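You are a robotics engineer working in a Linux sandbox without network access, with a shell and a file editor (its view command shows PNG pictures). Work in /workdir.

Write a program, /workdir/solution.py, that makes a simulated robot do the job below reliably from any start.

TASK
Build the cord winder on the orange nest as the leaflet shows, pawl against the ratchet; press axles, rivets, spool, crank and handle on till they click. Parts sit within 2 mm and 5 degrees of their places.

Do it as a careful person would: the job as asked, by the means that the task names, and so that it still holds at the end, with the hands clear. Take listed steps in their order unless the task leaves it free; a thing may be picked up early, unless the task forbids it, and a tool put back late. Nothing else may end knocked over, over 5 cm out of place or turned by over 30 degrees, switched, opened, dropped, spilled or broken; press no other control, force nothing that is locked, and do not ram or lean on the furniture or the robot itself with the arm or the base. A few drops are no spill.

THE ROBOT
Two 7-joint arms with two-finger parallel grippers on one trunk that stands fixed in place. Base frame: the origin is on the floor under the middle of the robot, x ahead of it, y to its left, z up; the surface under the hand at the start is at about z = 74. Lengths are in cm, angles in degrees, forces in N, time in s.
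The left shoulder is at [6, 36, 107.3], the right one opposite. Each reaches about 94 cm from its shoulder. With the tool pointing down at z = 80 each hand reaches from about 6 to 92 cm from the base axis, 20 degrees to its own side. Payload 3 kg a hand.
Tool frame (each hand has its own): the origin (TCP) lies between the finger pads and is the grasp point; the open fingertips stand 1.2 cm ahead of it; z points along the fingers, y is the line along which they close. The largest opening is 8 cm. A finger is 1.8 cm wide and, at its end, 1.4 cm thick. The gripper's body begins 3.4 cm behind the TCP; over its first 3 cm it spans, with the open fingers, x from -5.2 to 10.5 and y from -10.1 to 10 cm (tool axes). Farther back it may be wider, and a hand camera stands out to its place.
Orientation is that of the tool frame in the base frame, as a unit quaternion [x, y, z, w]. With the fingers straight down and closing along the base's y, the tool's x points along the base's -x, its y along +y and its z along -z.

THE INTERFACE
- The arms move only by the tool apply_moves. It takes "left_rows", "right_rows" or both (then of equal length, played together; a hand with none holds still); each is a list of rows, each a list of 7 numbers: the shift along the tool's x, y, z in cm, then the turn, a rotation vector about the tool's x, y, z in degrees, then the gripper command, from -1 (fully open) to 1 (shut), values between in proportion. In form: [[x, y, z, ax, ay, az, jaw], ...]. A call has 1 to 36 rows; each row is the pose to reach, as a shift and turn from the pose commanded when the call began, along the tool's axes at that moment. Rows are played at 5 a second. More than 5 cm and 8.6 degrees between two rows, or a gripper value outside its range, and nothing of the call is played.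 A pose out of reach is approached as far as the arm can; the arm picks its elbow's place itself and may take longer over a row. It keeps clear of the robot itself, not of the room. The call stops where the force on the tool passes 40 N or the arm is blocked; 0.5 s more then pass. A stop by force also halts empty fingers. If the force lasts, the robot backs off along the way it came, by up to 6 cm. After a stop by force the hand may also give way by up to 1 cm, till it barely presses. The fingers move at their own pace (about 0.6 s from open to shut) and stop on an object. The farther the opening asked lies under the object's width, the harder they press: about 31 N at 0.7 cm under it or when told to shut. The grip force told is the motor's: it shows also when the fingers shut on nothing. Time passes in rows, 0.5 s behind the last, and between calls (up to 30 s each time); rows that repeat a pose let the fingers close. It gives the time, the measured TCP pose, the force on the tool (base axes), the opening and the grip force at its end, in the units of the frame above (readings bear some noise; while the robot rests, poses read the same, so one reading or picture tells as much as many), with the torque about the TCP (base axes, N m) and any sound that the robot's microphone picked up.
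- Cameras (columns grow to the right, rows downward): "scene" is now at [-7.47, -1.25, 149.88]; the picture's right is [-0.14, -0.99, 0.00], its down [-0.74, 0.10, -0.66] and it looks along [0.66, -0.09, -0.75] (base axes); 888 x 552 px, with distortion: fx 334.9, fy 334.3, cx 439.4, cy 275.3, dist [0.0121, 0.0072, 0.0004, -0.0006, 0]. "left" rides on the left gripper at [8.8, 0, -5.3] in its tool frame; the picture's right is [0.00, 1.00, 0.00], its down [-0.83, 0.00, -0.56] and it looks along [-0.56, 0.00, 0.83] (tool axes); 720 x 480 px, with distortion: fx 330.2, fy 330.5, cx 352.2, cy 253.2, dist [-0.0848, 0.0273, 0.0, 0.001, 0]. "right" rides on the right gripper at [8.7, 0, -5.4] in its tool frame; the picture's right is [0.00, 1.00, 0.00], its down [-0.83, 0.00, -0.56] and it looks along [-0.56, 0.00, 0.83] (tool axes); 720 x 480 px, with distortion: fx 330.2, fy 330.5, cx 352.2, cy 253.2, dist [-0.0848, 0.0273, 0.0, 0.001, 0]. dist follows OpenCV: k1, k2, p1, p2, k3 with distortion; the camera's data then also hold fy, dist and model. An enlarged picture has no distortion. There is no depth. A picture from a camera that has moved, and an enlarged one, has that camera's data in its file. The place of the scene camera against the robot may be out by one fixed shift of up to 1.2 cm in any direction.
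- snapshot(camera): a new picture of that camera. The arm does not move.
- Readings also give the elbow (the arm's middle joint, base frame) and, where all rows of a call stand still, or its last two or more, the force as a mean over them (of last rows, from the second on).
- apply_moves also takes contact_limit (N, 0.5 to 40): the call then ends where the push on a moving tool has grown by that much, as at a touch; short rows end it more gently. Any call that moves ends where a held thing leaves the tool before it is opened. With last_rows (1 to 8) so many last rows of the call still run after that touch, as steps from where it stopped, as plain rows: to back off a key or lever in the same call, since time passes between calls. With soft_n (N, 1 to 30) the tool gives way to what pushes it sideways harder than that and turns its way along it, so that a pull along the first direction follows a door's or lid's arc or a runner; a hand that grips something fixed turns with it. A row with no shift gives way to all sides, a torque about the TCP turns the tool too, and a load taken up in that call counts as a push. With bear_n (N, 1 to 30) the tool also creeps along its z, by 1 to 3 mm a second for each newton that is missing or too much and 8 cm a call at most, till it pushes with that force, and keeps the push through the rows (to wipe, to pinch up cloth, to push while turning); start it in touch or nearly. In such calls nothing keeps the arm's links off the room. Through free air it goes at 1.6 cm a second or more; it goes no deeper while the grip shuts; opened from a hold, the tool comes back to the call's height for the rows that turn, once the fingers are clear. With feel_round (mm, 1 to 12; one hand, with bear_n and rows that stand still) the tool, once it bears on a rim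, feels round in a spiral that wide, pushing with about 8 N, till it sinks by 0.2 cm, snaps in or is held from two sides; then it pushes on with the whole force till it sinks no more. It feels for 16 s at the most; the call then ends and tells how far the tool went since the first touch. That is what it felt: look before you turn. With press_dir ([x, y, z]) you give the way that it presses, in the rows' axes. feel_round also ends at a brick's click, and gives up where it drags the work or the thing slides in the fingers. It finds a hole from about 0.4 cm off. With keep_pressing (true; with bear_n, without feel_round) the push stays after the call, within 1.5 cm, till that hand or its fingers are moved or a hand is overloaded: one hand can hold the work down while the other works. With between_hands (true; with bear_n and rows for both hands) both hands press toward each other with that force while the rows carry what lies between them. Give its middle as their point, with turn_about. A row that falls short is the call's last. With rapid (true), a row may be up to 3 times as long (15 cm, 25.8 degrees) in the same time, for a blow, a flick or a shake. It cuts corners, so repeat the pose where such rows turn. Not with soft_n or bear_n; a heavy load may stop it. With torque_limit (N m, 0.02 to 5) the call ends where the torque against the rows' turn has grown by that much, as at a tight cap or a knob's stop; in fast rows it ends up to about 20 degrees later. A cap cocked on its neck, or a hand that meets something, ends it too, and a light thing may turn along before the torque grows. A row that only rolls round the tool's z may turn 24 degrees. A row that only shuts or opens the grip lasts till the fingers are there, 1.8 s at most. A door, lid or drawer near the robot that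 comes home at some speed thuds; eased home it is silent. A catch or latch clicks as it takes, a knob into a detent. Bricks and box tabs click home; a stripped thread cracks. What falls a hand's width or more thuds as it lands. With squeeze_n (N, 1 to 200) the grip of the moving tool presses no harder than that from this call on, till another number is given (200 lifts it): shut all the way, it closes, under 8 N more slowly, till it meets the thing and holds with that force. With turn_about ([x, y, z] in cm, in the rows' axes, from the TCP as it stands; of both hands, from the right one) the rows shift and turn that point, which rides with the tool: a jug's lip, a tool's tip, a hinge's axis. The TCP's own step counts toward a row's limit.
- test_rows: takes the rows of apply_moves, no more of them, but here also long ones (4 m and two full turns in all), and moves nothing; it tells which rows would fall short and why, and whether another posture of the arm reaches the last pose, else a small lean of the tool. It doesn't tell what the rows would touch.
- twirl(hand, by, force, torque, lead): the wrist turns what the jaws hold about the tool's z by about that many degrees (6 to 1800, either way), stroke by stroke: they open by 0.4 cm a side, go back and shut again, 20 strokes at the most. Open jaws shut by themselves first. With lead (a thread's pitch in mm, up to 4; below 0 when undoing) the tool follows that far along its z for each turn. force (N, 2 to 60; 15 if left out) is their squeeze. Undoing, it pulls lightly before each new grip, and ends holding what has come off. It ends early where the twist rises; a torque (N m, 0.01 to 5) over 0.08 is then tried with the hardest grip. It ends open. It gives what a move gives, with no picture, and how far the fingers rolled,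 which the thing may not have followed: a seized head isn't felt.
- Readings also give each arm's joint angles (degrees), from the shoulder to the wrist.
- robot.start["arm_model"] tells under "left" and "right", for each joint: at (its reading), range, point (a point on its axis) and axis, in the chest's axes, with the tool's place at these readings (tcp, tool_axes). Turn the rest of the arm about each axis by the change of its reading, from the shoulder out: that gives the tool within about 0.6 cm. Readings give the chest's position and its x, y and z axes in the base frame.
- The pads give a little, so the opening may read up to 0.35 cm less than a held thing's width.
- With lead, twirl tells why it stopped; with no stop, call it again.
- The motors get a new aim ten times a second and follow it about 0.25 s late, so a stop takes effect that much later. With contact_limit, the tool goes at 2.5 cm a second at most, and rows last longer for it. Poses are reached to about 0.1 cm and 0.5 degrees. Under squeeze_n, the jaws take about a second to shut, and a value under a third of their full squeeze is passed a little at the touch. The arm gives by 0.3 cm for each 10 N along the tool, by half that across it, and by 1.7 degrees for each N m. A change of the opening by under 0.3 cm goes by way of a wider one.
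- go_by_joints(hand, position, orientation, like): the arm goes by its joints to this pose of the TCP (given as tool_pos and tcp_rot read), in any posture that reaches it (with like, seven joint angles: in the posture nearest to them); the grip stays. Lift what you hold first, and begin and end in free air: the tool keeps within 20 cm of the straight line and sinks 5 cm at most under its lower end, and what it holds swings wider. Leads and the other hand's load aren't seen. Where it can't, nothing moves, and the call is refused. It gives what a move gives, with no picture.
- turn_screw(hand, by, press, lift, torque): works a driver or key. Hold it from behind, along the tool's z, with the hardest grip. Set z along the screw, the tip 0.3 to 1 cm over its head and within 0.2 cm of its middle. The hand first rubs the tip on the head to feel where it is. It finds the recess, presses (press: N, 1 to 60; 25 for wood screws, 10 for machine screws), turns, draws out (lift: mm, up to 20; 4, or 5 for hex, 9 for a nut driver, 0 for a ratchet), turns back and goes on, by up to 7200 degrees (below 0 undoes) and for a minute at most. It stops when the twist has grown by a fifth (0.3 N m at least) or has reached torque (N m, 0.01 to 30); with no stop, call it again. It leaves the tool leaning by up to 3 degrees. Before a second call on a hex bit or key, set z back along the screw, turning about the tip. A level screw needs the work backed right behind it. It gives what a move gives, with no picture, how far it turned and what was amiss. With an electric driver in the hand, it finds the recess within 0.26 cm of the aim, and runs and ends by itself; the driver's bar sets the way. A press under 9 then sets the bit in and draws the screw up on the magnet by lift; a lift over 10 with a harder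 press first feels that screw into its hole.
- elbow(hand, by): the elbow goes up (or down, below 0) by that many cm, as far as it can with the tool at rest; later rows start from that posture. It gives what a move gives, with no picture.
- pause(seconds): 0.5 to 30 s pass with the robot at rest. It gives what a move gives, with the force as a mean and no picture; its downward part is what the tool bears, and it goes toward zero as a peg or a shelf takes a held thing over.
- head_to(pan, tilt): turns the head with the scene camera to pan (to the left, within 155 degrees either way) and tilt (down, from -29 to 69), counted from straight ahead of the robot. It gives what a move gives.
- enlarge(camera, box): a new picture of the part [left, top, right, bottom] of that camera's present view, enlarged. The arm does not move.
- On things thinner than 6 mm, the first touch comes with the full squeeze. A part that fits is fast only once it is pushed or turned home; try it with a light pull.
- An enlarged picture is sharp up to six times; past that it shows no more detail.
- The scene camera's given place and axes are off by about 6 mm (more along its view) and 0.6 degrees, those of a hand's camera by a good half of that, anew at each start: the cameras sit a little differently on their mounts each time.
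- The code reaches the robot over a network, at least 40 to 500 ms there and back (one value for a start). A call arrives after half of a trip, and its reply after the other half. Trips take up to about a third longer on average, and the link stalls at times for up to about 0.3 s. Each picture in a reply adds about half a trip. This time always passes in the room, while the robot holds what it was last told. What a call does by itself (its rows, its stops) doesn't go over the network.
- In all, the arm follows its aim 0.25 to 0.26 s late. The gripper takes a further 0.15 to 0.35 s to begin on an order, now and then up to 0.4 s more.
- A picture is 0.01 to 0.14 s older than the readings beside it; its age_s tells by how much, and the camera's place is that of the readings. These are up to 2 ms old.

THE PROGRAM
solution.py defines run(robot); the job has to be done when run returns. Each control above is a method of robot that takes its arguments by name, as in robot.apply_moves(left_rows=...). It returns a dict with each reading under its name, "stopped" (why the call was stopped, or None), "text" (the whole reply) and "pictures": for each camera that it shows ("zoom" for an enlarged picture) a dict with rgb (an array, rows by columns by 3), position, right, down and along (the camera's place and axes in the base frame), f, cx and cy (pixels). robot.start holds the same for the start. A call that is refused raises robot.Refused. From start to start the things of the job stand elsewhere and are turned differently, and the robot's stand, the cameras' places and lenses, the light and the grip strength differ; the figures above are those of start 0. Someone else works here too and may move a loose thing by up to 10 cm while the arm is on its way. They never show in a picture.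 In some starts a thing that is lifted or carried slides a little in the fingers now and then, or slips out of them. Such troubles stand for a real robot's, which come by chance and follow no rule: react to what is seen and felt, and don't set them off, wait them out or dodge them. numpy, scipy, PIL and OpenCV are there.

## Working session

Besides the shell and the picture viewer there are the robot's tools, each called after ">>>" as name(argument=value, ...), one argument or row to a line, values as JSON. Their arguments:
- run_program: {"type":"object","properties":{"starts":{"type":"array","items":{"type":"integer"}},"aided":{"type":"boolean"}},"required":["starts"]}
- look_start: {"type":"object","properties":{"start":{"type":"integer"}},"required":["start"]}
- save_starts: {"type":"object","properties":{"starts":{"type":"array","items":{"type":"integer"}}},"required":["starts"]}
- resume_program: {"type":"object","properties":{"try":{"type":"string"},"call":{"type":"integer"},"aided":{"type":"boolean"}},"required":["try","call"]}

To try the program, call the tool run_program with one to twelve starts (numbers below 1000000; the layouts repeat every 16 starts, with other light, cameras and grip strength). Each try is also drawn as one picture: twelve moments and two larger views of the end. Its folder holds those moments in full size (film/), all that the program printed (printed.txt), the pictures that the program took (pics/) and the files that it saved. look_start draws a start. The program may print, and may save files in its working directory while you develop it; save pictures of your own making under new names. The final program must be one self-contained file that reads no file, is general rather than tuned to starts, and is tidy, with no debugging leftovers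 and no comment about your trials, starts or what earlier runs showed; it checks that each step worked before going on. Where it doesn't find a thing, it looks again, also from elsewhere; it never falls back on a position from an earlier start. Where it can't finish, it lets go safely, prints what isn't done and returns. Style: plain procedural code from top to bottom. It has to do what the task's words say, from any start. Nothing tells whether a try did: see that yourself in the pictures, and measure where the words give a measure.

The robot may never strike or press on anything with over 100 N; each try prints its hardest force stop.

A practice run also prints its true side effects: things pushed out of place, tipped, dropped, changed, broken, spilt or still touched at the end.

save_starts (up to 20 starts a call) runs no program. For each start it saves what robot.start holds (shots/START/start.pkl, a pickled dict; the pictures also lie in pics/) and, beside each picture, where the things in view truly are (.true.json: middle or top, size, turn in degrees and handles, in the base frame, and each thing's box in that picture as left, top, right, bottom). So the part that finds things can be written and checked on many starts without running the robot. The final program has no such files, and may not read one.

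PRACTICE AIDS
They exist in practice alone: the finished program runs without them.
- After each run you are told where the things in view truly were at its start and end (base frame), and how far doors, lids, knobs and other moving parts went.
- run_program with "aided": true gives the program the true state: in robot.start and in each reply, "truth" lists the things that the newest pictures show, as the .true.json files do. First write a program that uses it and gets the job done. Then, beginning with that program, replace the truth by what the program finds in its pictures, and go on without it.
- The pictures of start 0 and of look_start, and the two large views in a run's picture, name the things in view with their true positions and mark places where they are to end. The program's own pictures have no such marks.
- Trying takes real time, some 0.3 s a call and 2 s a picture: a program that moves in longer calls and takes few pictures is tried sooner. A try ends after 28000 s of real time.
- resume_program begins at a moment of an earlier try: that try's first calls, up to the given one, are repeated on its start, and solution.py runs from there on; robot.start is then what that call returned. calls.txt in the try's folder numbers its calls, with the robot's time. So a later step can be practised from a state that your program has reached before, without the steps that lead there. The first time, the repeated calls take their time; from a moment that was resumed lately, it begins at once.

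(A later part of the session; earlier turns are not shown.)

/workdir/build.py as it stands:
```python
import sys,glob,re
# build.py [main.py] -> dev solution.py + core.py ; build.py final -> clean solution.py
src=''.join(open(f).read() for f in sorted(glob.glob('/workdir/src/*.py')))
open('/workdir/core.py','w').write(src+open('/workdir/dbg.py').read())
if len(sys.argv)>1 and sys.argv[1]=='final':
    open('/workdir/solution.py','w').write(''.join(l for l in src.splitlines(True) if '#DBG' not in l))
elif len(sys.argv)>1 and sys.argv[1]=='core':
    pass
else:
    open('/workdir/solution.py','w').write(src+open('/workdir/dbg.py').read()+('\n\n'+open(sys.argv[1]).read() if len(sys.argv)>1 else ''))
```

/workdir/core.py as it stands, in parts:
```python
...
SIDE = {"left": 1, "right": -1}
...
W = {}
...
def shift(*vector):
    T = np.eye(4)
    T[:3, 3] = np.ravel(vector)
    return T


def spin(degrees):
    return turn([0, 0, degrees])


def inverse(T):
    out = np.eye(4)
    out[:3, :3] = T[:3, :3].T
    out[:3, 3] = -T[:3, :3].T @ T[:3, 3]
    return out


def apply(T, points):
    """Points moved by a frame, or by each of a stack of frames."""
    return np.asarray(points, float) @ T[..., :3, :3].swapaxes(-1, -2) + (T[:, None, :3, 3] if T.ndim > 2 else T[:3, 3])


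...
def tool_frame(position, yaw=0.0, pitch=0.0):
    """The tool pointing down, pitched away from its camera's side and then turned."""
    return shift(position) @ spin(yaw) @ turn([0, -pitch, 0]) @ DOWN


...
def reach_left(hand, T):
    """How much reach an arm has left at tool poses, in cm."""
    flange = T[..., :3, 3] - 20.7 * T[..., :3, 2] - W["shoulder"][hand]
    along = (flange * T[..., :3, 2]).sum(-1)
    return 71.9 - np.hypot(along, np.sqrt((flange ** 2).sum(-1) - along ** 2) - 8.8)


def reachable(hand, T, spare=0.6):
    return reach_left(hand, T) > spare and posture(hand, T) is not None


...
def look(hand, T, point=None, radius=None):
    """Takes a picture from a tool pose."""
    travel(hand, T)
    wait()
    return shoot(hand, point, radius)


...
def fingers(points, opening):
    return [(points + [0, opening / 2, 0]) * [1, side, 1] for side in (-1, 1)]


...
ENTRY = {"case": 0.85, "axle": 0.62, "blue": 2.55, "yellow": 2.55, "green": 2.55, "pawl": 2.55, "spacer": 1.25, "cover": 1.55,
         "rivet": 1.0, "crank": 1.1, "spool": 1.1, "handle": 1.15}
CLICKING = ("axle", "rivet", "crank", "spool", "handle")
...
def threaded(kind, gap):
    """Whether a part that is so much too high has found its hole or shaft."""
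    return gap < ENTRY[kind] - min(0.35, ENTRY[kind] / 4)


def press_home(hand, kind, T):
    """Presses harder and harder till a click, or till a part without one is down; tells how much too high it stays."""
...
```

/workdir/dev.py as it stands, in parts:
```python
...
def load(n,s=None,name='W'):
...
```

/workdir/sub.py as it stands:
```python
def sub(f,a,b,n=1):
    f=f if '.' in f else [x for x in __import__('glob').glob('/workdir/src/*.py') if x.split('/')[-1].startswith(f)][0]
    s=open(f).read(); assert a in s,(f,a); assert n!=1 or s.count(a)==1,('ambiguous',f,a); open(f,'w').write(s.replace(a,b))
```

```bash
cd /workdir && cp -r src src_bak11 && cat > e.py <<'EOF'
from sub import sub
sub('60', '''    if score > 0.35:
        part["grip"] = inverse(pose) @ views[0]["hands"][0][0]
''', '''    if score > 0.35:
        T = views[0]["hands"][0][0]
        slid = (pose @ part["grip"] - T)[:3, 3]
        doubted = slid * (abs(slid) < 0.2) * (0.7 if part["kind"] == "crank" else 0.35)
        part["grip"] = inverse(shift(-doubted) @ pose) @ T
''')
sub('60', '''    """Measures how a part lies in the fingers."""''', '''    """Measures how a part lies in the fingers; a small shift is only partly believed."""''')
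sub('70', '''def press_home(hand, kind, T):
    """Presses harder and harder till a click, or till a part without one is down; tells how much too high it stays."""
    clicks = W["clicks"]
    for newtons in (16, 23, 30):''', '''def press_home(hand, kind, T, forces=(16, 23, 30)):
    """Presses harder and harder till a click, or till a part without one is down; tells how much too high it stays."""
    clicks = W["clicks"]
    for newtons in forces:''')
sub('70', '''    if kind in CLICKING and W["clicks"] == clicks and gap < ENTRY[kind] + 0.25 or kind in ("case", "cover") and gap < 0.5:
        gap = press_home(hand, kind, T)
''', '''    if W["clicks"] == clicks:
        if kind in ("axle", "rivet") and gap < ENTRY[kind] + 0.25 or kind in ("case", "cover") and gap < 0.5:
            gap = press_home(hand, kind, T)
        elif kind in CLICKING and threaded(kind, gap):
            gap = press_home(hand, kind, T, [9])
''')
sub('70', '''            T = shift(apply(spin(angle), [0.18, 0, 0])) @ first
''', '''            T = shift(apply(spin(angle + 150 + 30 * part["misses"]), [0.08 + 0.09 * part["misses"], 0, 0])) @ first
''')
EOF
python3 e.py; grep -n "TROUBLE" -B14 -A6 runs/028_start43/log.txt | grep -v "merits\|swung" | cut -c1-170
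```

```text
167-[ 282   273 v44] play right 1 {'contact_limit': 4.0} [47.68, -11.77, 75.44] miss [ 0.03 -0.09 -0.01] F [0.3, 0.1, 0.0] w 7.17  
168-[ 283   274 v44] play right 1 {'contact_limit': 4.0} [47.7, -11.64, 75.45] miss [ 0.05  0.01 -0.02] F [-0.3, -0.5, 0.1] w 7.17  
169-[ 283   274 v44] play right 1 {'contact_limit': 4.0} [47.62, -11.66, 75.49] miss [-0.01  0.01 -0.01] F [0.4, -0.2, -0.4] w 7.17  
170-[ 284   275 v44] play right 2 {} [47.63, -11.67, 75.5] miss [-0.  0.  0.] F [0.0, -0.5, 0.5] w 5.72  
171-[ 285   277 v44] play right 6 {} [47.55, -11.7, 79.49] miss [-0.08 -0.03 -0.01] F [0.0, -0.7, -0.1] w 5.72  
172-[ 287   279 v44] travel right [54.21, -10.8, 81.25] miss [ 0.02 -0.02 -0.06] [ 26  25   0 127   0  27 -86] w 5.72  
173-[ 290   281 v44] travel left [61.61, 5.17, 95.45] miss [-0.05 -0.03 -0.06] [  18   23    4  105   29   56 -109] w 2.01  
174-[ 291   284 v44] play left 2 {} [61.64, 5.2, 95.48] miss [-0.02  0.   -0.03] F [0.0, -0.3, -0.3] w 7.99  
176-[ 295   287 v46] IN HAND case score 0.96 moved(tool) [-0.045 -0.023  0.016] [ 0.  -0.   0.3] TRUTH d [-0.01  0.04  0.04] tilt 0.1/0 yaw -65.5/-65.0
177-[ 295   287 v46] seating case 0.07
178-[ 299   287 v46] travel left [43.97, 37.98, 104.09] miss [-0.03 -0.02  0.03] [ -2 -27   0 151   0  56  -3] w 7.99  
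179-[ 300   293 v46] travel right [68.99, -8.52, 79.97] miss [-0.04 -0.03  0.  ] [ 23  45   0  93   0  41 -66] w 4.9  
180-[ 300   294 v46] play right 1 {'contact_limit': 4.0} [69.03, -8.5, 79.4] miss [0.03 0.01 0.15] F [-1.1, 0.5, 0.7] w 0.0 stopped in row 1 (right hand): the held thing 
181:[ 300   296 v46] TROUBLE Trouble('the case slipped out of the fingers') 
182-[ 302   297 v46] play right 8 {} [68.96, -8.55, 84.36] miss [-0.05 -0.04 -0.02] F [-0.2, -0.1, -0.7] w 0.0  
183-[ 303   299 v46] travel right [56.45, -23.28, 94.19] miss [-0.02  0.01 -0.01] [ 15   5  -1 132   0  42 -30] w 0.0  
184-[ 304   301 v46] travel right [44.0, -38.01, 104.08] miss [ 0.   -0.01  0.02] [ -2 -27   0 151   0  56  -2] w 0.0  
185-[ 304   303 v46] travel left [52.1, 23.49, 97.26] miss [ 0.04 -0.04  0.  ] [ 13  -3   1 139   0  44   3] w 7.99  
186-[ 306   306 v47] travel left [52.04, 1.56, 97.26] miss [-0.02  0.03  0.  ] [ 35  11   1 119   0  49  25] w 7.99  
187-[ 308   309 v48] travel left [72.0, 1.51, 97.31] miss [-0.06 -0.02  0.05] [28 41  0 71  0 66 15] w 7.99  
188-[ 310   314 v49] travel left [72.02, 23.58, 97.28] miss [-0.04  0.05  0.02] [11 26  0 96  0 57 -1] w 7.99  
189-[ 313   316 v50] travel left [84.05, 23.54, 97.25] miss [-0.01  0.01 -0.01] [   8   43    0   70    0   53 -183] w 7.99  
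190-[ 315   323 v51] travel left [80.0, 1.47, 97.26] miss [-0.06 -0.06  0.  ] [  24   51    2   57   -5   59 -164] w 7.99  
191-[ 317   326 v52] travel left [66.02, 1.46, 97.28] miss [-0.04 -0.07  0.02] [  29   25    1  101   -6   41 -157] w 7.99  
192-[ 319   329 v53] travel left [66.03, 23.54, 97.32] miss [-0.03  0.01  0.06] [  10   12    0  121    0   34 -180] w 7.99  
193-[ 322   332 v54] travel left [43.97, 38.0, 104.07] miss [-0.03  0.    0.01] [ -2 -27   0 151   0  56  -3] w 7.99  
194-[ 322   337 v54] travel right [52.1, -40.51, 97.24] miss [ 0.04 -0.04 -0.02] [ -1  -6  -3 141   0  44 -17] w 0.0  
195-[ 324   340 v55] travel right [52.04, -18.55, 97.25] miss [-0.02 -0.08 -0.01] [ 10  -1  10 136   0  45   8] w 0.0  
196-[ 326   343 v56] travel right [72.08, -18.48, 97.25] miss [ 0.02 -0.01 -0.01] [12 29  2 92 -1 58  3] w 0.0  
197-[ 328   348 v57] travel right [72.08, -40.39, 97.27] miss [0.02 0.08 0.01] [ -2  25  -2  98   1  56 -16] w 0.0  
198-[ 331   351 v58] travel right [84.03, -40.46, 97.3] miss [-0.03  0.01  0.04] [  -6   42    3   74    1   52 -196] w 0.0  
199-[ 332   358 v59] travel right [84.01, -18.33, 97.28] miss [-0.05  0.14  0.02] [  12   46    0   67    0   54 -178] w 0.0  
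200-[ 334   361 v60] travel right [66.03, -18.46, 97.27] miss [-0.03  0.01  0.01] [  13   14    3  118   -2   34 -173] w 0.0  
201:[ 335   365 v61] TROUBLE Trouble('a pose is out of reach') 
202-[ 337   366 v61] travel right [43.95, -38.04, 104.12] miss [-0.05 -0.04  0.06] [ -3 -27   0 151   0  56  -3] w 0.0  
203-[ 338   371 v61] travel left [46.06, 23.48, 97.3] miss [ 0.   -0.05  0.04] [ 16 -13   0 149   0  43  28] w 7.99  
204-[ 340   374 v62] travel left [46.11, 1.63, 97.25] miss [ 0.05  0.1  -0.01] [ 38   4   2 129   0  46  52] w 7.99  
205-[ 342   378 v63] travel left [65.98, 1.47, 97.27] miss [-0.08 -0.06  0.01] [30 30  0 90  0 59 41] w 7.99  
206-[ 343   382 v64] travel left [65.99, 23.55, 97.27] miss [-0.07  0.02  0.01] [ 12  17   0 111   0  51  23] w 7.99  
207-[ 346   385 v65] travel left [78.05, 23.52, 97.29] miss [-0.01 -0.01  0.03] [  11   32   -1   90   -5   46 -154] w 7.99  
--
1032-[1065  1520 v170] still there green 0.76 0.86
1033-[1065  1520 v170] play right 1 {'contact_limit': 4.0} [66.51, -29.28, 79.92] miss [ 0.01  0.   -0.02] F [-1.1, 0.1, 0.6] w 5.58  
1034-[1065  1521 v170] play right 1 {'contact_limit': 4.0} [66.52, -29.27, 79.51] miss [0.03 0.01 0.01] F [0.9, -0.6, 1.0] w 5.58  
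1035-[1066  1522 v170] play right 1 {'contact_limit': 4.0} [66.38, -29.29, 79.04] miss [-0.1  -0.   -0.01] F [0.2, -0.2, 0.5] w 5.58  
1036-[1066  1522 v170] play right 1 {'contact_limit': 4.0} [66.48, -29.29, 78.64] miss [-0.04 -0.    0.03] F [-1.1, 0.3, -0.6] w 5.58  
1037-[1066  1523 v170] play right 1 {'contact_limit': 4.0} [66.5, -29.27, 78.2] miss [-0.02  0.01  0.05] F [0.3, 0.0, -0.4] w 5.58  
1038-[1066  1524 v170] play right 1 {'contact_limit': 4.0} [66.47, -29.28, 77.73] miss [-0.05  0.01  0.04] F [0.2, -0.2, -0.8] w 5.58  
1039-[1067  1525 v170] play right 1 {'contact_limit': 4.0} [66.45, -29.35, 77.17] miss [-0.07 -0.06 -0.07] F [0.1, 0.2, -0.9] w 5.58  
1040-[1067  1526 v170] play right 1 {'contact_limit': 4.0} [66.47, -29.42, 76.84] miss [-0.06 -0.15  0.  ] F [0.0, 0.1, 0.8] w 5.58  
1041-[1067  1527 v170] play right 1 {'contact_limit': 4.0} [66.51, -29.28, 76.8] miss [-0.03 -0.06 -0.03] F [0.4, 0.5, -1.0] w 5.58  
1042-[1068  1527 v170] play right 2 {} [66.5, -29.28, 76.79] miss [-0.04 -0.06 -0.04] F [-0.4, 0.2, 0.9] w 4.06  
1043-[1069  1529 v170] play right 6 {} [66.6, -29.37, 80.87] miss [ 0.06 -0.15  0.04] F [0.9, 0.4, -1.0] w 4.06  
1044-[1071  1531 v170] travel right [53.86, -3.89, 79.58] miss [-0.03 -0.   -0.01] [ 35  31  -1 120   1  28 -82] w 3.1  
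1045-[1071  1533 v170] travel left [44.02, 38.0, 104.06] miss [-17.34  25.9   10.24] [ -3 -27   0 151   0  56  -3] w 7.98 stopped (right hand): the held thing left the to
1046:[1071  1534 v170] TROUBLE Trouble('the green slipped out of the fingers') 
1047-[1072  1535 v170] play right 8 {} [53.84, -3.89, 84.61] miss [-0.04 -0.01  0.02] F [-0.2, 0.7, -0.1] w 0.0  
1048-[1073  1538 v170] travel right [70.75, -8.0, 91.91] miss [0.03 0.02 0.06] [  21   36    2   87   -1   55 -170] w 0.0  
1049-[1074  1540 v170] play right 2 {} [70.75, -8.0, 91.91] miss [0.03 0.02 0.06] F [0.5, 0.5, 0.1] w 7.98  
1050-[1077  1543 v171] travel right [62.03, -12.56, 87.56] miss [ 0.03 -0.01 -0.02] [ 24  22  -1 125   6  18 -12] w 7.98  
1051-[1079  1549 v172] travel right [64.96, -1.41, 87.55] miss [-0.02  0.   -0.03] [ 37  37  -5  94 -14  50 102] w 7.98  
--
1351-[1337  1913 v203] still there spacer 0.49 0.95
1352-[1338  1913 v203] play left 1 {'contact_limit': 4.0} [86.64, 15.41, 78.2] miss [-0.03  0.03  0.04] F [-0.8, 0.2, 0.3] w 2.64  
1353-[1338  1914 v203] play left 1 {'contact_limit': 4.0} [86.86, 15.38, 77.78] miss [-0.05  0.02  0.01] F [-0.3, 0.2, 0.6] w 2.64  
1354-[1339  1915 v203] play left 1 {'contact_limit': 4.0} [87.05, 15.37, 77.55] miss [-0.09  0.02  0.16] F [-0.6, -0.1, 0.1] w 2.64  
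1355-[1339  1916 v203] play left 1 {'contact_limit': 4.0} [87.34, 15.33, 77.04] miss [-0.05 -0.01  0.08] F [-0.4, -0.2, -0.4] w 2.64  
1356-[1339  1917 v203] play left 1 {'contact_limit': 4.0} [87.6, 15.28, 76.68] miss [-0.02 -0.07  0.1 ] F [0.0, -0.4, 0.6] w 2.64  
1357-[1340  1918 v203] play left 1 {'contact_limit': 4.0} [87.79, 15.39, 76.31] miss [-0.03  0.02  0.12] F [-0.4, 0.0, 0.6] w 2.64  
1358-[1340  1919 v203] play left 1 {'contact_limit': 4.0} [88.06, 15.36, 75.84] miss [0.02 0.02 0.04] F [-0.1, -0.3, 0.1] w 2.64  
1359-[1340  1920 v203] play left 1 {'contact_limit': 4.0} [88.24, 15.36, 75.51] miss [-0.    0.04  0.07] F [1.4, 0.1, 1.7] w 2.64  
1360-[1341  1921 v203] play left 2 {} [88.2, 15.38, 75.51] miss [-0.04  0.06  0.07] F [0.0, 0.1, 0.7] w 1.08  
1361-[1342  1922 v203] play left 6 {} [88.24, 15.31, 79.48] miss [-0.   -0.01  0.04] F [-0.3, -0.7, 0.7] w 1.08  
1362-[1343  1924 v203] play left 1 {} [88.29, 15.49, 83.49] miss [0.05 0.17 0.05] F [-0.4, -0.3, 0.0] w 1.08  
1363-[1346  1926 v203] travel left [53.9, -3.52, 83.44] miss [ 0.    0.01 -0.  ] [ 38  31   1 111  -1  37 -49] w 1.08  
1364-[1346  1930 v203] travel left [53.92, -3.58, 79.72] miss [ 0.02 -0.05  0.02] [ 38  36   1 110  -1  33 -49] w 0.0  
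1365:[1346  1931 v203] TROUBLE Trouble('the spacer slipped out of the fingers') 
1366-[1347  1932 v203] play left 8 {} [53.9, -3.56, 79.73] miss [-0.01  0.01 -5.01] F [-0.5, 0.4, 0.2] w 0.0 stopped in row 1 (left hand): the held thing left the tool; t
1367-[1348  1933 v203] travel left [48.99, 17.28, 91.97] miss [0.01 0.05 0.07] [ 25   0  -1 143   0  35 -20] w 0.0  
1368-[1348  1935 v203] travel left [43.96, 38.01, 104.08] miss [-0.04  0.01  0.02] [ -2 -27   0 151   0  56  -3] w 0.0  
1369-[1349  1937 v203] travel right [57.32, -22.99, 97.98] miss [-0.03  0.02  0.01] [ 14   3   0 128   0  47 -83] w 8.03  
1370-[1350  1940 v203] travel right [70.74, -8.03, 91.83] miss [ 0.02 -0.01 -0.02] [  21   36    2   88   -1   55 -170] w 8.03  
1371-[1354  1944 v204] travel right [61.99, -12.58, 87.6] miss [-0.01 -0.03  0.02] [ 22  22   0 125   4  18 -11] w 8.03  
--
1378-[1364  1966 v208] travel left [72.01, 1.51, 97.26] miss [-0.05 -0.02  0.  ] [28 41  0 71  0 67 15] w 0.0  
1379-[1366  1971 v209] travel left [72.05, 23.56, 97.34] miss [-0.01  0.03  0.08] [10 26  0 95  0 57 -1] w 0.0  
1380-[1369  1974 v210] travel left [84.01, 23.48, 97.33] miss [-0.05 -0.05  0.07] [   8   43    1   71    0   53 -183] w 0.0  
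1381-[1370  1980 v211] travel left [79.98, 1.49, 97.24] miss [-0.08 -0.04 -0.02] [  23   51    3   57   -6   59 -164] w 0.0  
1382-[1372  1983 v212] travel left [65.97, 1.52, 97.28] miss [-0.09 -0.01  0.02] [  28   25    2  101   -6   41 -157] w 0.0  
1383-[1374  1986 v213] travel left [66.05, 23.43, 97.22] miss [-0.01 -0.1  -0.04] [  10   12    1  121    0   34 -180] w 0.0  
1384-[1377  1990 v214] travel left [44.0, 38.04, 104.06] miss [0.   0.04 0.  ] [ -4 -27   1 151   0  56  -3] w 0.0  
1385-[1378  1996 v214] travel right [52.0, -40.47, 97.29] miss [-0.06  0.    0.03] [ -2  -6  -3 142   0  44 -17] w 8.03  
1386-[1380  1998 v215] travel right [52.02, -18.57, 97.31] miss [-0.04 -0.1   0.05] [ 10  -1  10 136   0  45   8] w 8.03  
1387-[1382  2002 v216] travel right [72.08, -18.47, 97.28] miss [0.02 0.   0.02] [13 29  1 92  0 58  3] w 8.03  
1388-[1383  2006 v217] travel right [72.0, -40.6, 97.28] miss [-0.06 -0.13  0.02] [ -4  25   0  98   0  56 -16] w 8.03  
1389-[1386  2009 v218] travel right [84.06, -40.5, 97.26] miss [ 0.   -0.03  0.  ] [  -5   42    2   74    1   52 -196] w 8.03  
1390-[1388  2015 v219] travel right [84.02, -18.36, 97.3] miss [-0.04  0.11  0.04] [  12   46    0   67    0   54 -178] w 8.03  
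1391-[1390  2018 v220] travel right [66.02, -18.46, 97.25] miss [-0.04  0.01 -0.01] [  13   14    2  118   -2   34 -173] w 8.03  
1392:[1391  2022 v221] TROUBLE Trouble('a pose is out of reach') 
1393-[1393  2023 v221] travel right [70.67, -7.98, 91.84] miss [-0.05  0.04 -0.01] [  20   36    3   88   -2   55 -170] w 8.03  
1394-[1396  2026 v222] travel right [61.9, -12.48, 87.62] miss [-0.1   0.07  0.04] [ 23  22   0 125   5  18 -11] w 8.03  
1395-[1398  2032 v223] travel right [64.97, -1.44, 87.66] miss [-0.01 -0.03  0.08] [ 36  37  -3  94 -15  50 103] w 8.03  
1396-[1400  2037 v224] FOUND spool 0.99 handle 0.99 spacer MISSING cover 0.89 crank 0.93 rivet 0.92 rivet 0.93 rivet 0.92 rivet 0.88
1397-[1402  2037 v224] travel right [54.46, -19.7, 95.88] miss [-0.    0.01  0.05] [ 20   3   0 132  -8  46  56] w 8.03  
1398-[1403  2041 v224] travel right [44.04, -37.95, 104.05] miss [ 0.04  0.05 -0.01] [ -2 -27   0 151   0  56  -2] w 8.03  
```

```bash
cd /workdir && cat src/33* src/40*
```

```text
# ---------------------------------------------------------------- room to move in

def cells(points):
    """Where points lie in the maps of the bench, which have cells of 1 mm."""
    index = np.clip(((points[..., :2] - [19.95, -75.05]) * 10).astype(np.int32), 0, [999, 1499])
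    return index[..., 0], index[..., 1]


def map_ground():
    """The heights of the table and of all that is fixed, with both leaflets; the bench ends on the right and behind."""
    nest, ground = W["nest"], np.full((1000, 1500), W["table"], np.float32)
    for piece in [NEST, *TRAYS, *OTHER_KIT, *PINS]:
        corners = apply(nest, piece)
        cv2.fillConvexPoly(ground, cv2.convexHull(np.stack(cells(corners)[::-1], -1)), corners[:, 2].max())
    x, y = 20 + np.arange(1000)[:, None] / 10, np.arange(1500) / 10 - 75
    for board in (W["board"], nest @ OTHER_LEAFLET):
        along, normal, _, foot = board[:3].T
        slope = foot[2] - ((x - foot[0] + 0.5) * normal[0] + (y - foot[1]) * normal[1]) / normal[2]
        within = abs((x - foot[0]) * along[0] + (y - foot[1]) * along[1]) < 21.6
        ground = np.maximum(ground, np.minimum(slope, W["table"] + 32) * within)
    W["ground"] = np.float32(np.where((y < nest[1, 3] - 57) | (x > nest[0, 3] + 42), 200, ground))


def relief(but=None, margins=(0.1, 0.2, 0.4, 0.8, 1.5), but_kind=None):
    """The heights of everything on the bench, widened by each of the margins."""
    heights = W["ground"].copy()
    for part in W["parts"]:
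        if part is not but and part["kind"] != but_kind and part["pose"] is not None and "hand" not in part:
            points = apply(part["pose"], SKIN[part["kind"]])
            np.maximum.at(heights, cells(points), points[:, 2])
    return {margin: cv2.dilate(heights, cv2.getStructuringElement(cv2.MORPH_ELLIPSE, (int(20 * margin) + 1,) * 2))
            for margin in margins}


def headroom(points, heights):
    return (points[..., 2] - heights[cells(points)]).min(-1)


def bulk(hand):
    """Points on a gripper and on what it holds, in the frame of the tool."""
    part = held(hand)
    load = [apply(inverse(part["grip"]), SKIN[part["kind"]][::7])] if part else []
    return np.vstack([gripper_skin(width_of(hand))] + load)


def gap_between(points, others):
    return min(cKDTree(others).query(points, distance_upper_bound=6)[0].min(), 6)


def way_is_free(hand, A, B, room):
    """Whether the way by the joints from A to B passes over everything and clear of the other hand."""
    start, end = posture(hand, A, 3), posture(hand, B, 3)
    if start is None or end is None:
        return False
    stations = [start] + route(hand, start, end)
    way = np.vstack([np.linspace(a, b, 3 + int(np.abs(b - a).max() / 6)) for a, b in zip(stations, stations[1:])])
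    own, other = bulk(hand)[::2], apply(tool(OTHER[hand]), bulk(OTHER[hand])[::2])
    points = np.vstack([apply(arm_frames(hand, joints)[0], own) for joints in way])
    return headroom(points, room[1.5]) > (2 if held(hand) else 1.2) and gap_between(points, other) > 1.5


def go(hand, T, room=None):
    """Takes a tool to a pose in free air, over whatever is in the way."""
    room, here = room or relief(), W["aim"][hand]
    for rise in (0, 2, 4, 6, 9, 12, 16, 22, 30):
        height = min(here[2, 3], T[2, 3]) + rise
        A, B = (shift(0, 0, max(height - end[2, 3], 0)) @ end for end in (here, T))
        if way_is_free(hand, A, B, room):
            if A[2, 3] > here[2, 3] + 0.05:
                move(hand, A)
            travel(hand, B)
            if B[2, 3] > T[2, 3] + 0.05:
                travel(hand, T)
            return
    raise Trouble("the hand finds no free way")


def hover(hand, T, room):
    """Takes a tool to the lowest pose over a given one at which it is still clear of everything."""
    T = T.copy()
    while headroom(apply(T, bulk(hand)), room[1.5]) < 2.3 and T[2, 3] < W["table"] + 40:
        T[2, 3] += 0.3
    park(OTHER[hand], go)
    go(hand, T, room)
    return T


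def set_jaws(hand, opening, **options):
    """Opens or shuts a gripper where it is."""
    if opening != W["opening"][hand]:
        play(hand, [W["aim"][hand]] * 2, [opening] * 2, **options)


# ---------------------------------------------------------------- finding the parts

def lumps(views):
    """The points of each lump that all pictures agree to be like a part, largest first."""
    cell, heights = 0.2, np.arange(0.25, 9.5 if "change" in views[0] else 4.3, 0.4)
    pros, cons = np.zeros((2, len(heights), 331, 501), np.float32)
    for view in views:
        if view["like"].max() > 0:
            for layer, height in enumerate(heights):
                frame = W["nest"] @ shift(0, -3, height - PLATE)
                corners = np.float32([[0, 0], [500, 0], [0, 330], [500, 330]])
                toward = apply(inverse(view["T"]) @ frame, np.c_[corners[:3] * cell - [50, 33], np.zeros(3)])
                camera = np.array([[view["f"], 0, view["centre"][0]], [0, view["f"], view["centre"][1]], [0, 0, 1]])
                warp = camera @ np.c_[(toward[1] - toward[0]) / 500, (toward[2] - toward[0]) / 330, toward[0]]
                like = view["like"] if height > PLATE else view["like"] * view["open"]
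                seen = cv2.warpPerspective(like, warp, (501, 331), flags=cv2.INTER_LINEAR | cv2.WARP_INVERSE_MAP)
                pros[layer] += np.maximum(seen, 0)
                cons[layer] += np.maximum(-seen, 0)
    labels = ndimage.label((pros > 1.5) & (pros > min(4, len(views) / 2) * cons), np.ones((3, 3, 3)))[0]
    found = []
    for index, box in enumerate(ndimage.find_objects(labels)):
        layers, rows, columns = (np.argwhere(labels[box] == index + 1) + [axis.start for axis in box]).T
        points = apply(W["nest"], np.c_[columns * cell - 50, rows * cell - 36, heights[layers] - PLATE])
        if len(points) >= 6:
            found.append(points)
    return sorted(found, key=len, reverse=True)


def best_views(views, point, count=4):
    """The pictures that show a point best, from different sides."""
    chosen = []
    usable = [view for view in views if in_picture(view, project(view, point), 8)
              and sample(view["free"], project(view, point[None]))[0] > 0.5]

    def worth(view):
        ray = point - view["T"][:3, 3]
        apart = min([angle_between(ray, point - other["T"][:3, 3]) for other in chosen] + [45])
        return apart / 45 - np.linalg.norm(ray) / 40 - 0.5 * (angle_between(ray, -UP) < 15)

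    while usable and len(chosen) < count:
        chosen.append(usable.pop(int(np.argmax([worth(view) for view in usable]))))
    return chosen


def lacking(kind):
    return [part for part in W["parts"] if part["kind"] == kind and part["pose"] is None]


def halves(points):
    """The two ends of a lump that may be two parts in touch."""
    along = (points - points.mean(0))[:, :2]
    along = along @ np.linalg.eigh(along.T @ along)[1][:, 1]
    return [half for half in (points[along < 0], points[along > 0]) if len(half) > 10]


def readings(points, kinds, views):
    """The best merit and middle of a lump, and its merit and pose as a part of each kind that it may be."""
    point, volume = points.mean(0), len(points) * 0.016
    own, offers = best_views(views, point), {}
    for kind in kinds:
        least, most = VOLUME[kind]
        if least < volume < most and len(own) > 1:
            point[2] = level_under(point) + MIDDLE[kind][2] if kind in ("case", "cover") else points[:, 2].mean()
            near = patches(kind, point, own, 0.05 + 0.005 * SIZE[kind])
            offers[kind] = likeliest(kind, search(kind, point, near), near)
    if not offers:
        return 0, point, offers
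    kind = max(offers, key=lambda name: offers[name][0])
    return offers[kind][0], apply(offers[kind][1], MIDDLE[kind]), offers


def identify(views, kinds, colour):
    """Gives the lumps of one colour to those parts of some kinds that have no known place."""
    kinds = [kind for kind in kinds if lacking(kind)]
    if not kinds:
        return
    for view in views:
        likeness(view, colour)
    wanted, found = [part for kind in kinds for part in lacking(kind)], lumps(views)[:sum(COUNT[kind] for kind in kinds) + 7]
    places = [readings(points, kinds, views) for points in found]
    if sum(place[0] > 0.8 for place in places) < len(wanted):
        places += [readings(half, kinds, views) for points, place in zip(found, places) if place[0] < 0.8 for half in halves(points)]
    places = sorted([place for place in places if place[0] > 0], key=lambda place: -place[0])
    places = [offers for k, (_, middle, offers) in enumerate(places)
              if all(np.linalg.norm(middle - other) > 1 for _, other, _ in places[:k])]
    gains = np.array([[max(offers.get(part["kind"], [0])[0] - 0.4, 0) for offers in places] for part in wanted])
    for row, column in zip(*linear_sum_assignment(gains, maximize=True)):
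        if gains[row, column] > 0:
            wanted[row]["score"], wanted[row]["pose"] = places[column][wanted[row]["kind"]]


def survey():
    """Pictures of the whole bench, from other places each time."""
    views, askew = [], (1, 0, -1)[W["searches"] % 3]
    for hand in SIDE:
        park(OTHER[hand])
        for ahead, aside, yaw, pitch in ((-20, 32, 0, 0), (-20, 10, 0, 0), (0, 10, 0, 0), (0, 32, 0, 0),
                                         (12, 32, 180, -12), (12, 10, 180, -12), (-6, 10, 180, -12), (-6, 32, 180, -12)):
            T = tool_frame(W["nest"][:3, 3] + [ahead - 3 * askew, aside * SIDE[hand], 22], (12 * askew - yaw) * SIDE[hand], pitch)
            while not reachable(hand, T, 2) and T[0, 3] > 40:
                T[0, 3] -= 1
            views.append(look(hand, T))
    return views


def find_parts(views):
    for kinds, colour in ((["blue"], "blue"), (["green"], "green"), (["yellow", "spacer"], "yellow"),
                          (["handle"], "red"), (["case"], "plain"), (["spool"], "spool"), (["cover"], "clear"),
                          (["crank", "pawl", "rivet", "axle"], "plain")):
        identify(views, kinds, colour)


VOLUME = {"case": (30, 400), "cover": (60, 900), "blue": (5, 80), "green": (4, 60), "yellow": (5, 60), "spacer": (0.09, 5),
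          "spool": (10, 120), "handle": (1, 20), "crank": (1.5, 40), "pawl": (0.2, 9), "rivet": (0.09, 6), "axle": (0.09, 6)}
```

```bash
cd /workdir && cat > e.py <<'EOF'
from sub import sub
sub('40', '''            T = tool_frame(W["nest"][:3, 3] + [ahead - 3 * askew, aside * SIDE[hand], 22], (12 * askew - yaw) * SIDE[hand], pitch)
            while not reachable(hand, T, 2) and T[0, 3] > 40:
                T[0, 3] -= 1
            views.append(look(hand, T))
''', '''            facing = max(12 * askew - yaw, -184) * SIDE[hand]
            T = tool_frame(W["nest"][:3, 3] + [ahead - 3 * askew, aside * SIDE[hand], 22], facing, pitch)
            while reach_left(hand, T) < 2 and T[0, 3] > 40:
                T[0, 3] -= 1
            if reachable(hand, T):
                views.append(look(hand, T))
''')
EOF
python3 e.py; python3 build.py core; cat > e2.py <<'EOF'
import dev, numpy as np
from dev import *
for run,s in ((28,43),(28,42),(28,38)):
    load(run,s,'s0')
    import solution as S
    W=S.W
    print(W['nest'][:3,3].round(1), W['arm']['left']['range'][6])
    for askew in (1,0,-1):
        for hand in S.SIDE:
            out=[]
            for ahead, aside, yaw, pitch in ((-20, 32, 0, 0), (-20, 10, 0, 0), (0, 10, 0, 0), (0, 32, 0, 0),(12, 32, 180, -12), (12, 10, 180, -12), (-6, 10, 180, -12), (-6, 32, 180, -12)):
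                facing = max(12 * askew - yaw, -184) * S.SIDE[hand]
                T = S.tool_frame(W["nest"][:3, 3] + [ahead - 3 * askew, aside * S.SIDE[hand], 22], facing, pitch)
                while S.reach_left(hand, T) < 2 and T[0, 3] > 40: T[0,3]-=1
                out.append(int(S.reachable(hand,T)))
            print(askew,hand,out)
EOF
sed -n 1,60p dev.py | head -80
```

```text
import pickle,glob,os,json,time
import core
from core import *
np.set_printoptions(suppress=True,linewidth=170,precision=3)
def rundir(n,s=None):
    return sorted(glob.glob(f'/workdir/runs/{int(n):03d}_start'+('*' if s is None else str(s))))[0]
def load(n,s=None,name='W'):
    d=rundir(n,s)
    V,cam=pickle.load(open(d+'/views.pkl','rb'))
    W.clear()
    if os.path.exists(f'{d}/{name}.pkl'): W.update(pickle.load(open(f'{d}/{name}.pkl','rb')))
    W['camera']=cam
    fs=sorted(glob.glob(d+'/pics/*zoom.png'),key=lambda f:int(os.path.basename(f).split('_')[0]))[-len(V):]
    for v,f in zip(V,fs):
        v['file']=f; correct(v)
        if 'hands' not in v and 'opening' in v:
            if 'tool' not in v: v['tool']=v['given']@inverse(LENS); v['tool'][:3,3]=v['tcp']
            v['hands']=[(v['tool'],v['opening'])]
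    for c in cam.values(): c.setdefault('white',np.ones(3))
    W.setdefault('parts',[])
    return Lazy(V)
class Lazy(list):
    def __getitem__(s,i):
        r=list.__getitem__(s,i)
        for v in (r if isinstance(r,list) else [r]):
            if 'rgb' not in v: v['rgb']=cv2.imread(v['file'])[...,::-1].copy()
        return r
def truth(s):
    th={}
    for c in ['scene','left','right']:
        for t in json.load(open(f'/workdir/shots/{s%16}/pics/000_{c}.true.json'))['things']: th[(t['name'],tuple(t['centre']))]=t
    return list(th.values())
def show(ims,nc=3,w=480,name='a'):
    ims=[cv2.resize(np.ascontiguousarray(i),(w,int(i.shape[0]*w/i.shape[1])),interpolation=cv2.INTER_AREA if i.shape[1]>w else cv2.INTER_CUBIC) for i in ims]
    ims=[np.dstack([i]*3) if i.ndim==2 else i for i in ims]
    h=max(i.shape[0] for i in ims); ims=[np.pad(i,((0,h-i.shape[0]),(0,0),(0,0))) for i in ims]
    while len(ims)%nc: ims.append(ims[0]*0)
    cv2.imwrite(f'/workdir/pics/{name}.png',np.vstack([np.hstack(ims[i:i+nc]) for i in range(0,len(ims),nc)])[...,::-1])
def survey_data(s):
    s%=16
    V=load(11 if s in (0,1,2,3,5,6,7) else 12,s)
    return V[W['n0']:]
def gridview(v,fr,half,cell=0.008,gain=1.0,gamma=0.7,step=0.5):
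    rgb,seen,pts=top_view(v,fr,half,cell)
    im=(255*np.clip(rgb/255.*gain,0,1)**gamma).astype(np.uint8)[::-1].copy()
    H,Wd=im.shape[:2]; ov=im.copy()
    for x in np.arange(-20,20,step):
        c=int(round((x+half[0])/cell)); r=H-1-int(round((x+half[1])/cell))
        cv2.line(ov,(c,0),(c,H),(0,255,255),1); cv2.line(ov,(0,r),(Wd,r),(0,255,255),1)
    im=cv2.addWeighted(im,0.65,ov,0.35,0)
    for x in np.arange(-20,20,step):
        c=int(round((x+half[0])/cell)); r=H-1-int(round((x+half[1])/cell))
        if abs(x/step/2-round(x/step/2))<0.01:
            cv2.putText(im,'%g'%x,(c+2,H-5),0,0.5,(255,255,0),1); cv2.putText(im,'%g'%x,(2,r-2),0,0.5,(255,255,0),1)
    return im
def facing(v,p):
    d=unit(np.r_[(p-v['T'][:3,3])[:2],0]); fr=shift(p); fr[:3,:3]=np.c_[np.cross(d,UP),UP,-d]; return fr
def overlay(v,kind,pose,pieces=None,size=240):
    k=size/v['rgb'].shape[1]
    im=cv2.resize(np.ascontiguousarray((255*(v['rgb']/255.)**0.75).astype(np.uint8)),None,fx=k,fy=k,interpolation=cv2.INTER_CUBIC)
```

```bash
cd /workdir && cat > e2.py <<'EOF'
from dev import *
for run,s in ((28,43),(28,42),(28,38)):
    load(run,s,'s0')
    print(W['nest'][:3,3].round(1), W['arm']['left']['range'][6])
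    for askew in (1,0,-1):
        for hand in SIDE:
            out=[]
            for ahead, aside, yaw, pitch in ((-20, 32, 0, 0), (-20, 10, 0, 0), (0, 10, 0, 0), (0, 32, 0, 0),(12, 32, 180, -12), (12, 10, 180, -12), (-6, 10, 180, -12), (-6, 32, 180, -12)):
                facing = max(12 * askew - yaw, -184) * SIDE[hand]
                T = tool_frame(W["nest"][:3, 3] + [ahead - 3 * askew, aside * SIDE[hand], 22], facing, pitch)
                while reach_left(hand, T) < 2 and T[0, 3] > 40: T[0,3]-=1
                out.append(int(reachable(hand,T)))
            print(askew,hand,out)
EOF
timeout 100 python3 e2.py; awk '/seating pawl/{f=1} /PICK green/{exit} f' runs/028_start43/log.txt | grep "sink\|   press\|LOWER\|SITS\|IN HAND\|LOCATE\|MOUNTED\|PUSH\|PICK" | cut -c18-150;  awk '/seating cover/{f=1} /PICK rivet/{exit} f' runs/028_start43/log.txt | grep "sink\|   press\|LOWER\|SITS\|IN HAND\|LOCATE\|MOUNTED\|PUSH\|PICK" | cut -c18-150
```

```text
[69.1 -8.5 75.3] [-209.0, 119.0]
1 left [1, 1, 1, 1, 1, 1, 1, 1]
1 right [1, 1, 1, 1, 1, 1, 1, 1]
0 left [1, 1, 1, 1, 1, 1, 1, 1]
0 right [1, 1, 1, 1, 1, 1, 1, 1]
-1 left [1, 1, 1, 1, 1, 1, 1, 1]
-1 right [1, 1, 1, 1, 1, 1, 1, 1]
[64.   1.5 75.2] [-209.0, 119.0]
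1 left [1, 1, 1, 1, 1, 1, 1, 1]
1 right [1, 1, 1, 1, 1, 1, 1, 1]
0 left [1, 1, 1, 1, 1, 1, 1, 1]
0 right [1, 1, 1, 1, 1, 1, 1, 1]
-1 left [1, 1, 1, 1, 1, 1, 1, 1]
-1 right [1, 1, 1, 1, 1, 1, 1, 1]
[64.  -8.4 75.2] [-209.0, 119.0]
1 left [1, 1, 1, 1, 1, 1, 1, 1]
1 right [1, 1, 1, 1, 1, 1, 1, 1]
0 left [1, 1, 1, 1, 1, 1, 1, 1]
0 right [1, 1, 1, 1, 1, 1, 1, 1]
-1 left [1, 1, 1, 1, 1, 1, 1, 1]
-1 right [1, 1, 1, 1, 1, 1, 1, 1]
 LOCATE pawl 0.93 [54.62 -4.18 74.06] 0 TRUTH d [0.02 0.03 0.01] tilt 0.0/0 yaw -107.9/-108.0
 PICK pawl right cost 2.06 w 1.3 lean 15 tip [-0.2   0.12  0.63]
 IN HAND pawl score 0.92 moved(tool) [-0.027 -0.024 -0.047] [1.2 0.  4.7] TRUTH d [ 0.05 -0.04 -0.05] tilt 14.8/9 yaw -63.9/-62.0
    sink 2.81 [0.01 0.02] [ 0.4 -0.1  0.7] 
    sink 2.67 [0.   0.02] [-0.1   0.09  0.19] 
    sink 2.42 [ 0.   -0.12] [ 0.02 -0.11 -0.2 ] 
    sink 2.30 [-0.01 -0.08] [-0.04  0.23  0.4 ] 
    sink 2.06 [ 0.01 -0.06] [-0.29  0.4  -0.19] 
    sink 1.83 [ 0.04 -0.05] [-0.28  0.21  0.28] 
    sink 1.66 [ 0.03 -0.06] [-0.53  0.75  1.01] 
    sink 1.55 [ 0.01 -0.04] [-0.62  0.15  2.45] 
    sink 1.40 [ 0.03 -0.06] [-1.42 -0.28  5.2 ] 
 LOWER pawl 1.4 False
 MOUNTED pawl 1.4 False
 LOCATE pawl 0.71 [ 68.35 -13.1   76.88] 4 TRUTH d [ 0.06 -0.03  0.06] tilt 3.9/5 yaw -88.3/-88.0
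 PUSH DOWN pawl
 LOCATE pawl 0.69 [ 68.39 -13.08  76.78] 7 TRUTH d [ 0.05 -0.03  0.01] tilt 6.8/5 yaw -87.2/-88.0
 PICK pawl right cost 2.76 w 1.3 lean 7 tip [-0.    0.    0.75]
 IN HAND pawl score 0.93 moved(tool) [ 0.01  -0.026  0.078] [-1.2  5.9  3.6] TRUTH d [0.02 0.02 0.01] tilt 5.8/3 yaw -78.3/-77.0
    sink 2.82 [-0.01  0.04] [0.1 0.6 0.4] 
    sink 2.59 [-0.03  0.04] [ 0.07  0.05 -0.11] 
    sink 2.38 [-0.04  0.04] [ 0.06 -0.19 -0.26] 
    sink 2.19 [-0.01  0.03] [ 0.18 -0.04  0.  ] 
    sink 2.08 [-0.04  0.03] [-0.13 -0.1  -0.14] 
    sink 1.86 [-0.02  0.04] [ 0.27  0.25 -0.26] 
    sink 1.67 [-0.   -0.06] [-0.06  0.64  0.38] 
    sink 1.43 [-0.01 -0.05] [-0.09  0.02  0.12] 
    sink 1.21 [-0.03 -0.07] [-0.48 -0.1  -0.13] 
    sink 1.01 [-0.03 -0.07] [0.12 0.15 0.12] 
    sink 0.81 [-0.01 -0.05] [-0.02  0.12 -0.15] 
    sink 0.66 [ 0.03 -0.05] [-1.84  0.8   1.55] 
    sink 0.38 [ 0.02 -0.08] [-0.7   1.81  1.28] 
    sink 0.17 [-0.01 -0.05] [-0.28  0.74 -0.21] 
    sink -0.01 [-0.02  0.01] [-0.65 -1.   -0.05] 
    sink -0.06 [-0.01  0.  ] [-1.66 -0.14  3.54] 
    sink -0.08 [ 0.01 -0.01] [-2.79 -1.19  5.7 ] 
 LOWER pawl -0.08 False
 MOUNTED pawl -0.08 True
 SITS pawl [ 0.05 -0.03 -0.03] 1.7 agree 0.81 crisp 0.83 TRUTH d [ 0.01 -0.05  0.01] tilt 0.0/2 yaw -89.2/-88.0
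 LOCATE green 0.72 [ 66.48 -29.29  75.23] 0 TRUTH d [0.08 0.01 0.09] tilt 0.0/0 yaw -92.0/-161.0
    sink 1.81 [0.02 0.01] [-0.2 -0.3 -0.3] 
    sink 1.67 [ 0.   -0.01] [-0.2  -0.01 -0.41] 
    sink 1.43 [ 0.03 -0.02] [ 0.18 -0.59 -0.03] 
    sink 1.38 [ 0.06 -0.01] [-0.3  -0.8   2.66] 
    sink 1.22 [ 0.06 -0.01] [ 0.1  -0.74  4.08] 
 LOWER cover 1.22 False
    sink 1.58 [ 0.03 -0.02] [-0.7 -0.7 -0.9] 
    sink 1.36 [-0.03 -0.02] [-0.13 -0.13 -0.55] 
    sink 1.28 [-0.04  0.08] [-0.55 -0.6   2.17] 
    sink 1.18 [0.01 0.04] [-0.92 -0.63  4.13] 
 LOWER cover 1.18 False
 MOUNTED cover 1.18 False
 LOCATE cover 0.58 [69.56 -8.54 75.88] 6 TRUTH d [ 0.31 -0.04 -0.38] tilt 6.4/0 yaw -90.6/-91.0
 PICK cover right cost 0.7 w 5.8 lean 6 tip [-0.    0.    1.05]
 IN HAND cover score 0.93 moved(tool) [-0.077 -0.068 -0.443] [ 0.  -0.   0.4] TRUTH d [ 0.03  0.05 -0.09] tilt 0.1/2 yaw -65.2/-65.0
    sink 1.85 [-0.04 -0.04] [-0.7 -0.2 -1.4] 
    sink 1.62 [-0.04 -0.04] [ 0.01  0.26 -0.52] 
    sink 1.41 [-0.02  0.05] [-0.1  -0.25 -0.58] 
    sink 1.19 [-0.03  0.06] [-0.02 -0.07 -0.28] 
    sink 1.02 [-0.02  0.07] [ 0.22  0.23 -0.6 ] 
    sink 0.88 [-0.05  0.03] [-0.11  0.   -0.7 ] 
    sink 0.65 [-0.04  0.03] [ 0.08  0.13 -0.27] 
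    sink 0.38 [-0.04  0.01] [ 0.04  0.03 -0.68] 
    sink 0.23 [-0.01  0.05] [-0.2  -0.11 -0.8 ] 
    sink 0.01 [0.04 0.06] [-0.28 -0.14 -0.3 ] 
    sink -0.03 [0.05 0.08] [0.13 0.25 1.14] 
    sink -0.08 [0.03 0.05] [-1.27 -0.61  5.24] 
 LOWER cover -0.06 False
 MOUNTED cover -0.06 True
 SITS cover [ 0.03 -0.03 -0.04] 0.2 agree 0.74 crisp 0.90 TRUTH d [ 0.05  0.05 -0.03] tilt 0.0/0 yaw -90.8/-91.0
 LOCATE rivet 0.82 [61.63 -6.85 74.06] 0 TRUTH d [0.03 0.05 0.11] tilt 0.0/0 yaw -90.0/118.0
```

```bash
cd /workdir && cat > e.py <<'EOF'
from sub import sub
sub('70', '''    return gap < ENTRY[kind] - min(0.35, ENTRY[kind] / 4)
''', '''    return gap < ENTRY[kind] - (0.7 if kind == "cover" else min(0.35, ENTRY[kind] / 4))
''')
EOF
python3 e.py; cat runmock.sh; cat m.py
timeout 560 ./runmock.sh 2 3 7 9; cat /tmp/mock.txt | tail
```

```text
#!/bin/bash
# runmock.sh layouts... (two at a time), output in /tmp/mock.txt
rm -f /tmp/mock.txt; echo "$@" | tr ' ' '\n' | OMP_NUM_THREADS=1 OPENBLAS_NUM_THREADS=1 xargs -P2 -I{} sh -c 'timeout 500 python3 mock.py {} >> /tmp/mock.txt 2>&1'
import resource
def main():
    if "nest" not in W:
        prepare()
        log("nest", W["nest"][:3, 3], heading(W["nest"]))
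    for k, step in enumerate(STEPS):
        if k < W.get("done", 0): continue
        install(*step)
        W["done"] = k + 1
        dump("s%d" % k)
        log("RSS", resource.getrusage(resource.RUSAGE_SELF).ru_maxrss // 1024, "cpu", round(_time.process_time()))
    print("ALL DONE")

def run(robot):
    begin(robot)
    guarded(main)
    finish()
2 85s 882 spool:r0.5/2 down0.0 case:l1.3 down0.0 case:l1.1 | axle:l0.5 | axle:l0.5 | axle:l0.5 | axle:l0.6 | blue:r1.0 | yellow:r1.0 | pawl:l2.1/15 | green:l1.2 | spacer:l2.1 | spacer:r2.1 | DRAG cover 3.5 cover:r1.4 down0.0 cover:r0.5 | rivet:l1.5 | rivet:r1.7 | rivet:l1.5 | rivet:l2.4/15 | crank:r1.3 | spool:l0.5 | handle:l0.6 |
3 86s 866 green:r1.1 down0.0 spacer:r1.7 down0.2 case:l1.4 down0.2 case:l1.1 | axle:l0.5 | axle:l0.5 | axle:l0.4 | axle:l0.5 | blue:r0.9 | yellow:r1.0/13 | pawl:l2.2/15 | green:r1.1 | spacer:r2.1 | spacer:r2.1 | cover:r0.6 | rivet:r1.6 | rivet:r1.5 | rivet:l1.6 | rivet:l1.6 | crank:r1.2 | spool:r0.5 | handle:l0.7 |
7 95s 925 yellow:r0.4 down0.0 green:r1.2 down0.0 case:l1.2 down0.0 case:r1.1 | axle:r0.5 | axle:r0.4 | axle:l4.3/1 HANDOVER axle 1.88 | axle:l0.6 | blue:r0.9 | yellow:r0.9 | pawl:l4.5/15 down0.5 pawl:r2.0/15 | green:r1.1 | spacer:l2.1 | spacer:l2.2 | cover:r2.8/15 | rivet:r2.4/15 | rivet:r1.5 | rivet:l2.2/15 | rivet:r4.1/30 | crank:r1.2 | spool:r0.5 | handle:r0.6 |
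9 111s 1037 yellow:r0.5 down0.0 case:l1.5/15 down0.2 case:r1.1 | rivet:l15.5/15 down13.0 DRAG axle 12.0 axle:r0.5 | DRAG axle 0.8 axle:r4.4/16 HANDOVER axle 1.18 | axle:r0.4 | axle:l0.7 | blue:r1.0 | yellow:r0.9 | pawl:l2.4 | green:r1.2 | spacer:r4.1/15 down0.2 spacer:r2.3 | spacer:r2.1 | DRAG cover 4.5 cover:r0.6 | rivet:l1.6 | rivet:l3.4 HANDOVER rivet 2.23 | rivet:l1.7 | rivet:l1.8 | crank:r3.6/15 | spool:r0.5 | handle:r0.6 |
```

```bash
cd /workdir && python3 build.py m.py
```

```text
(no output)
```

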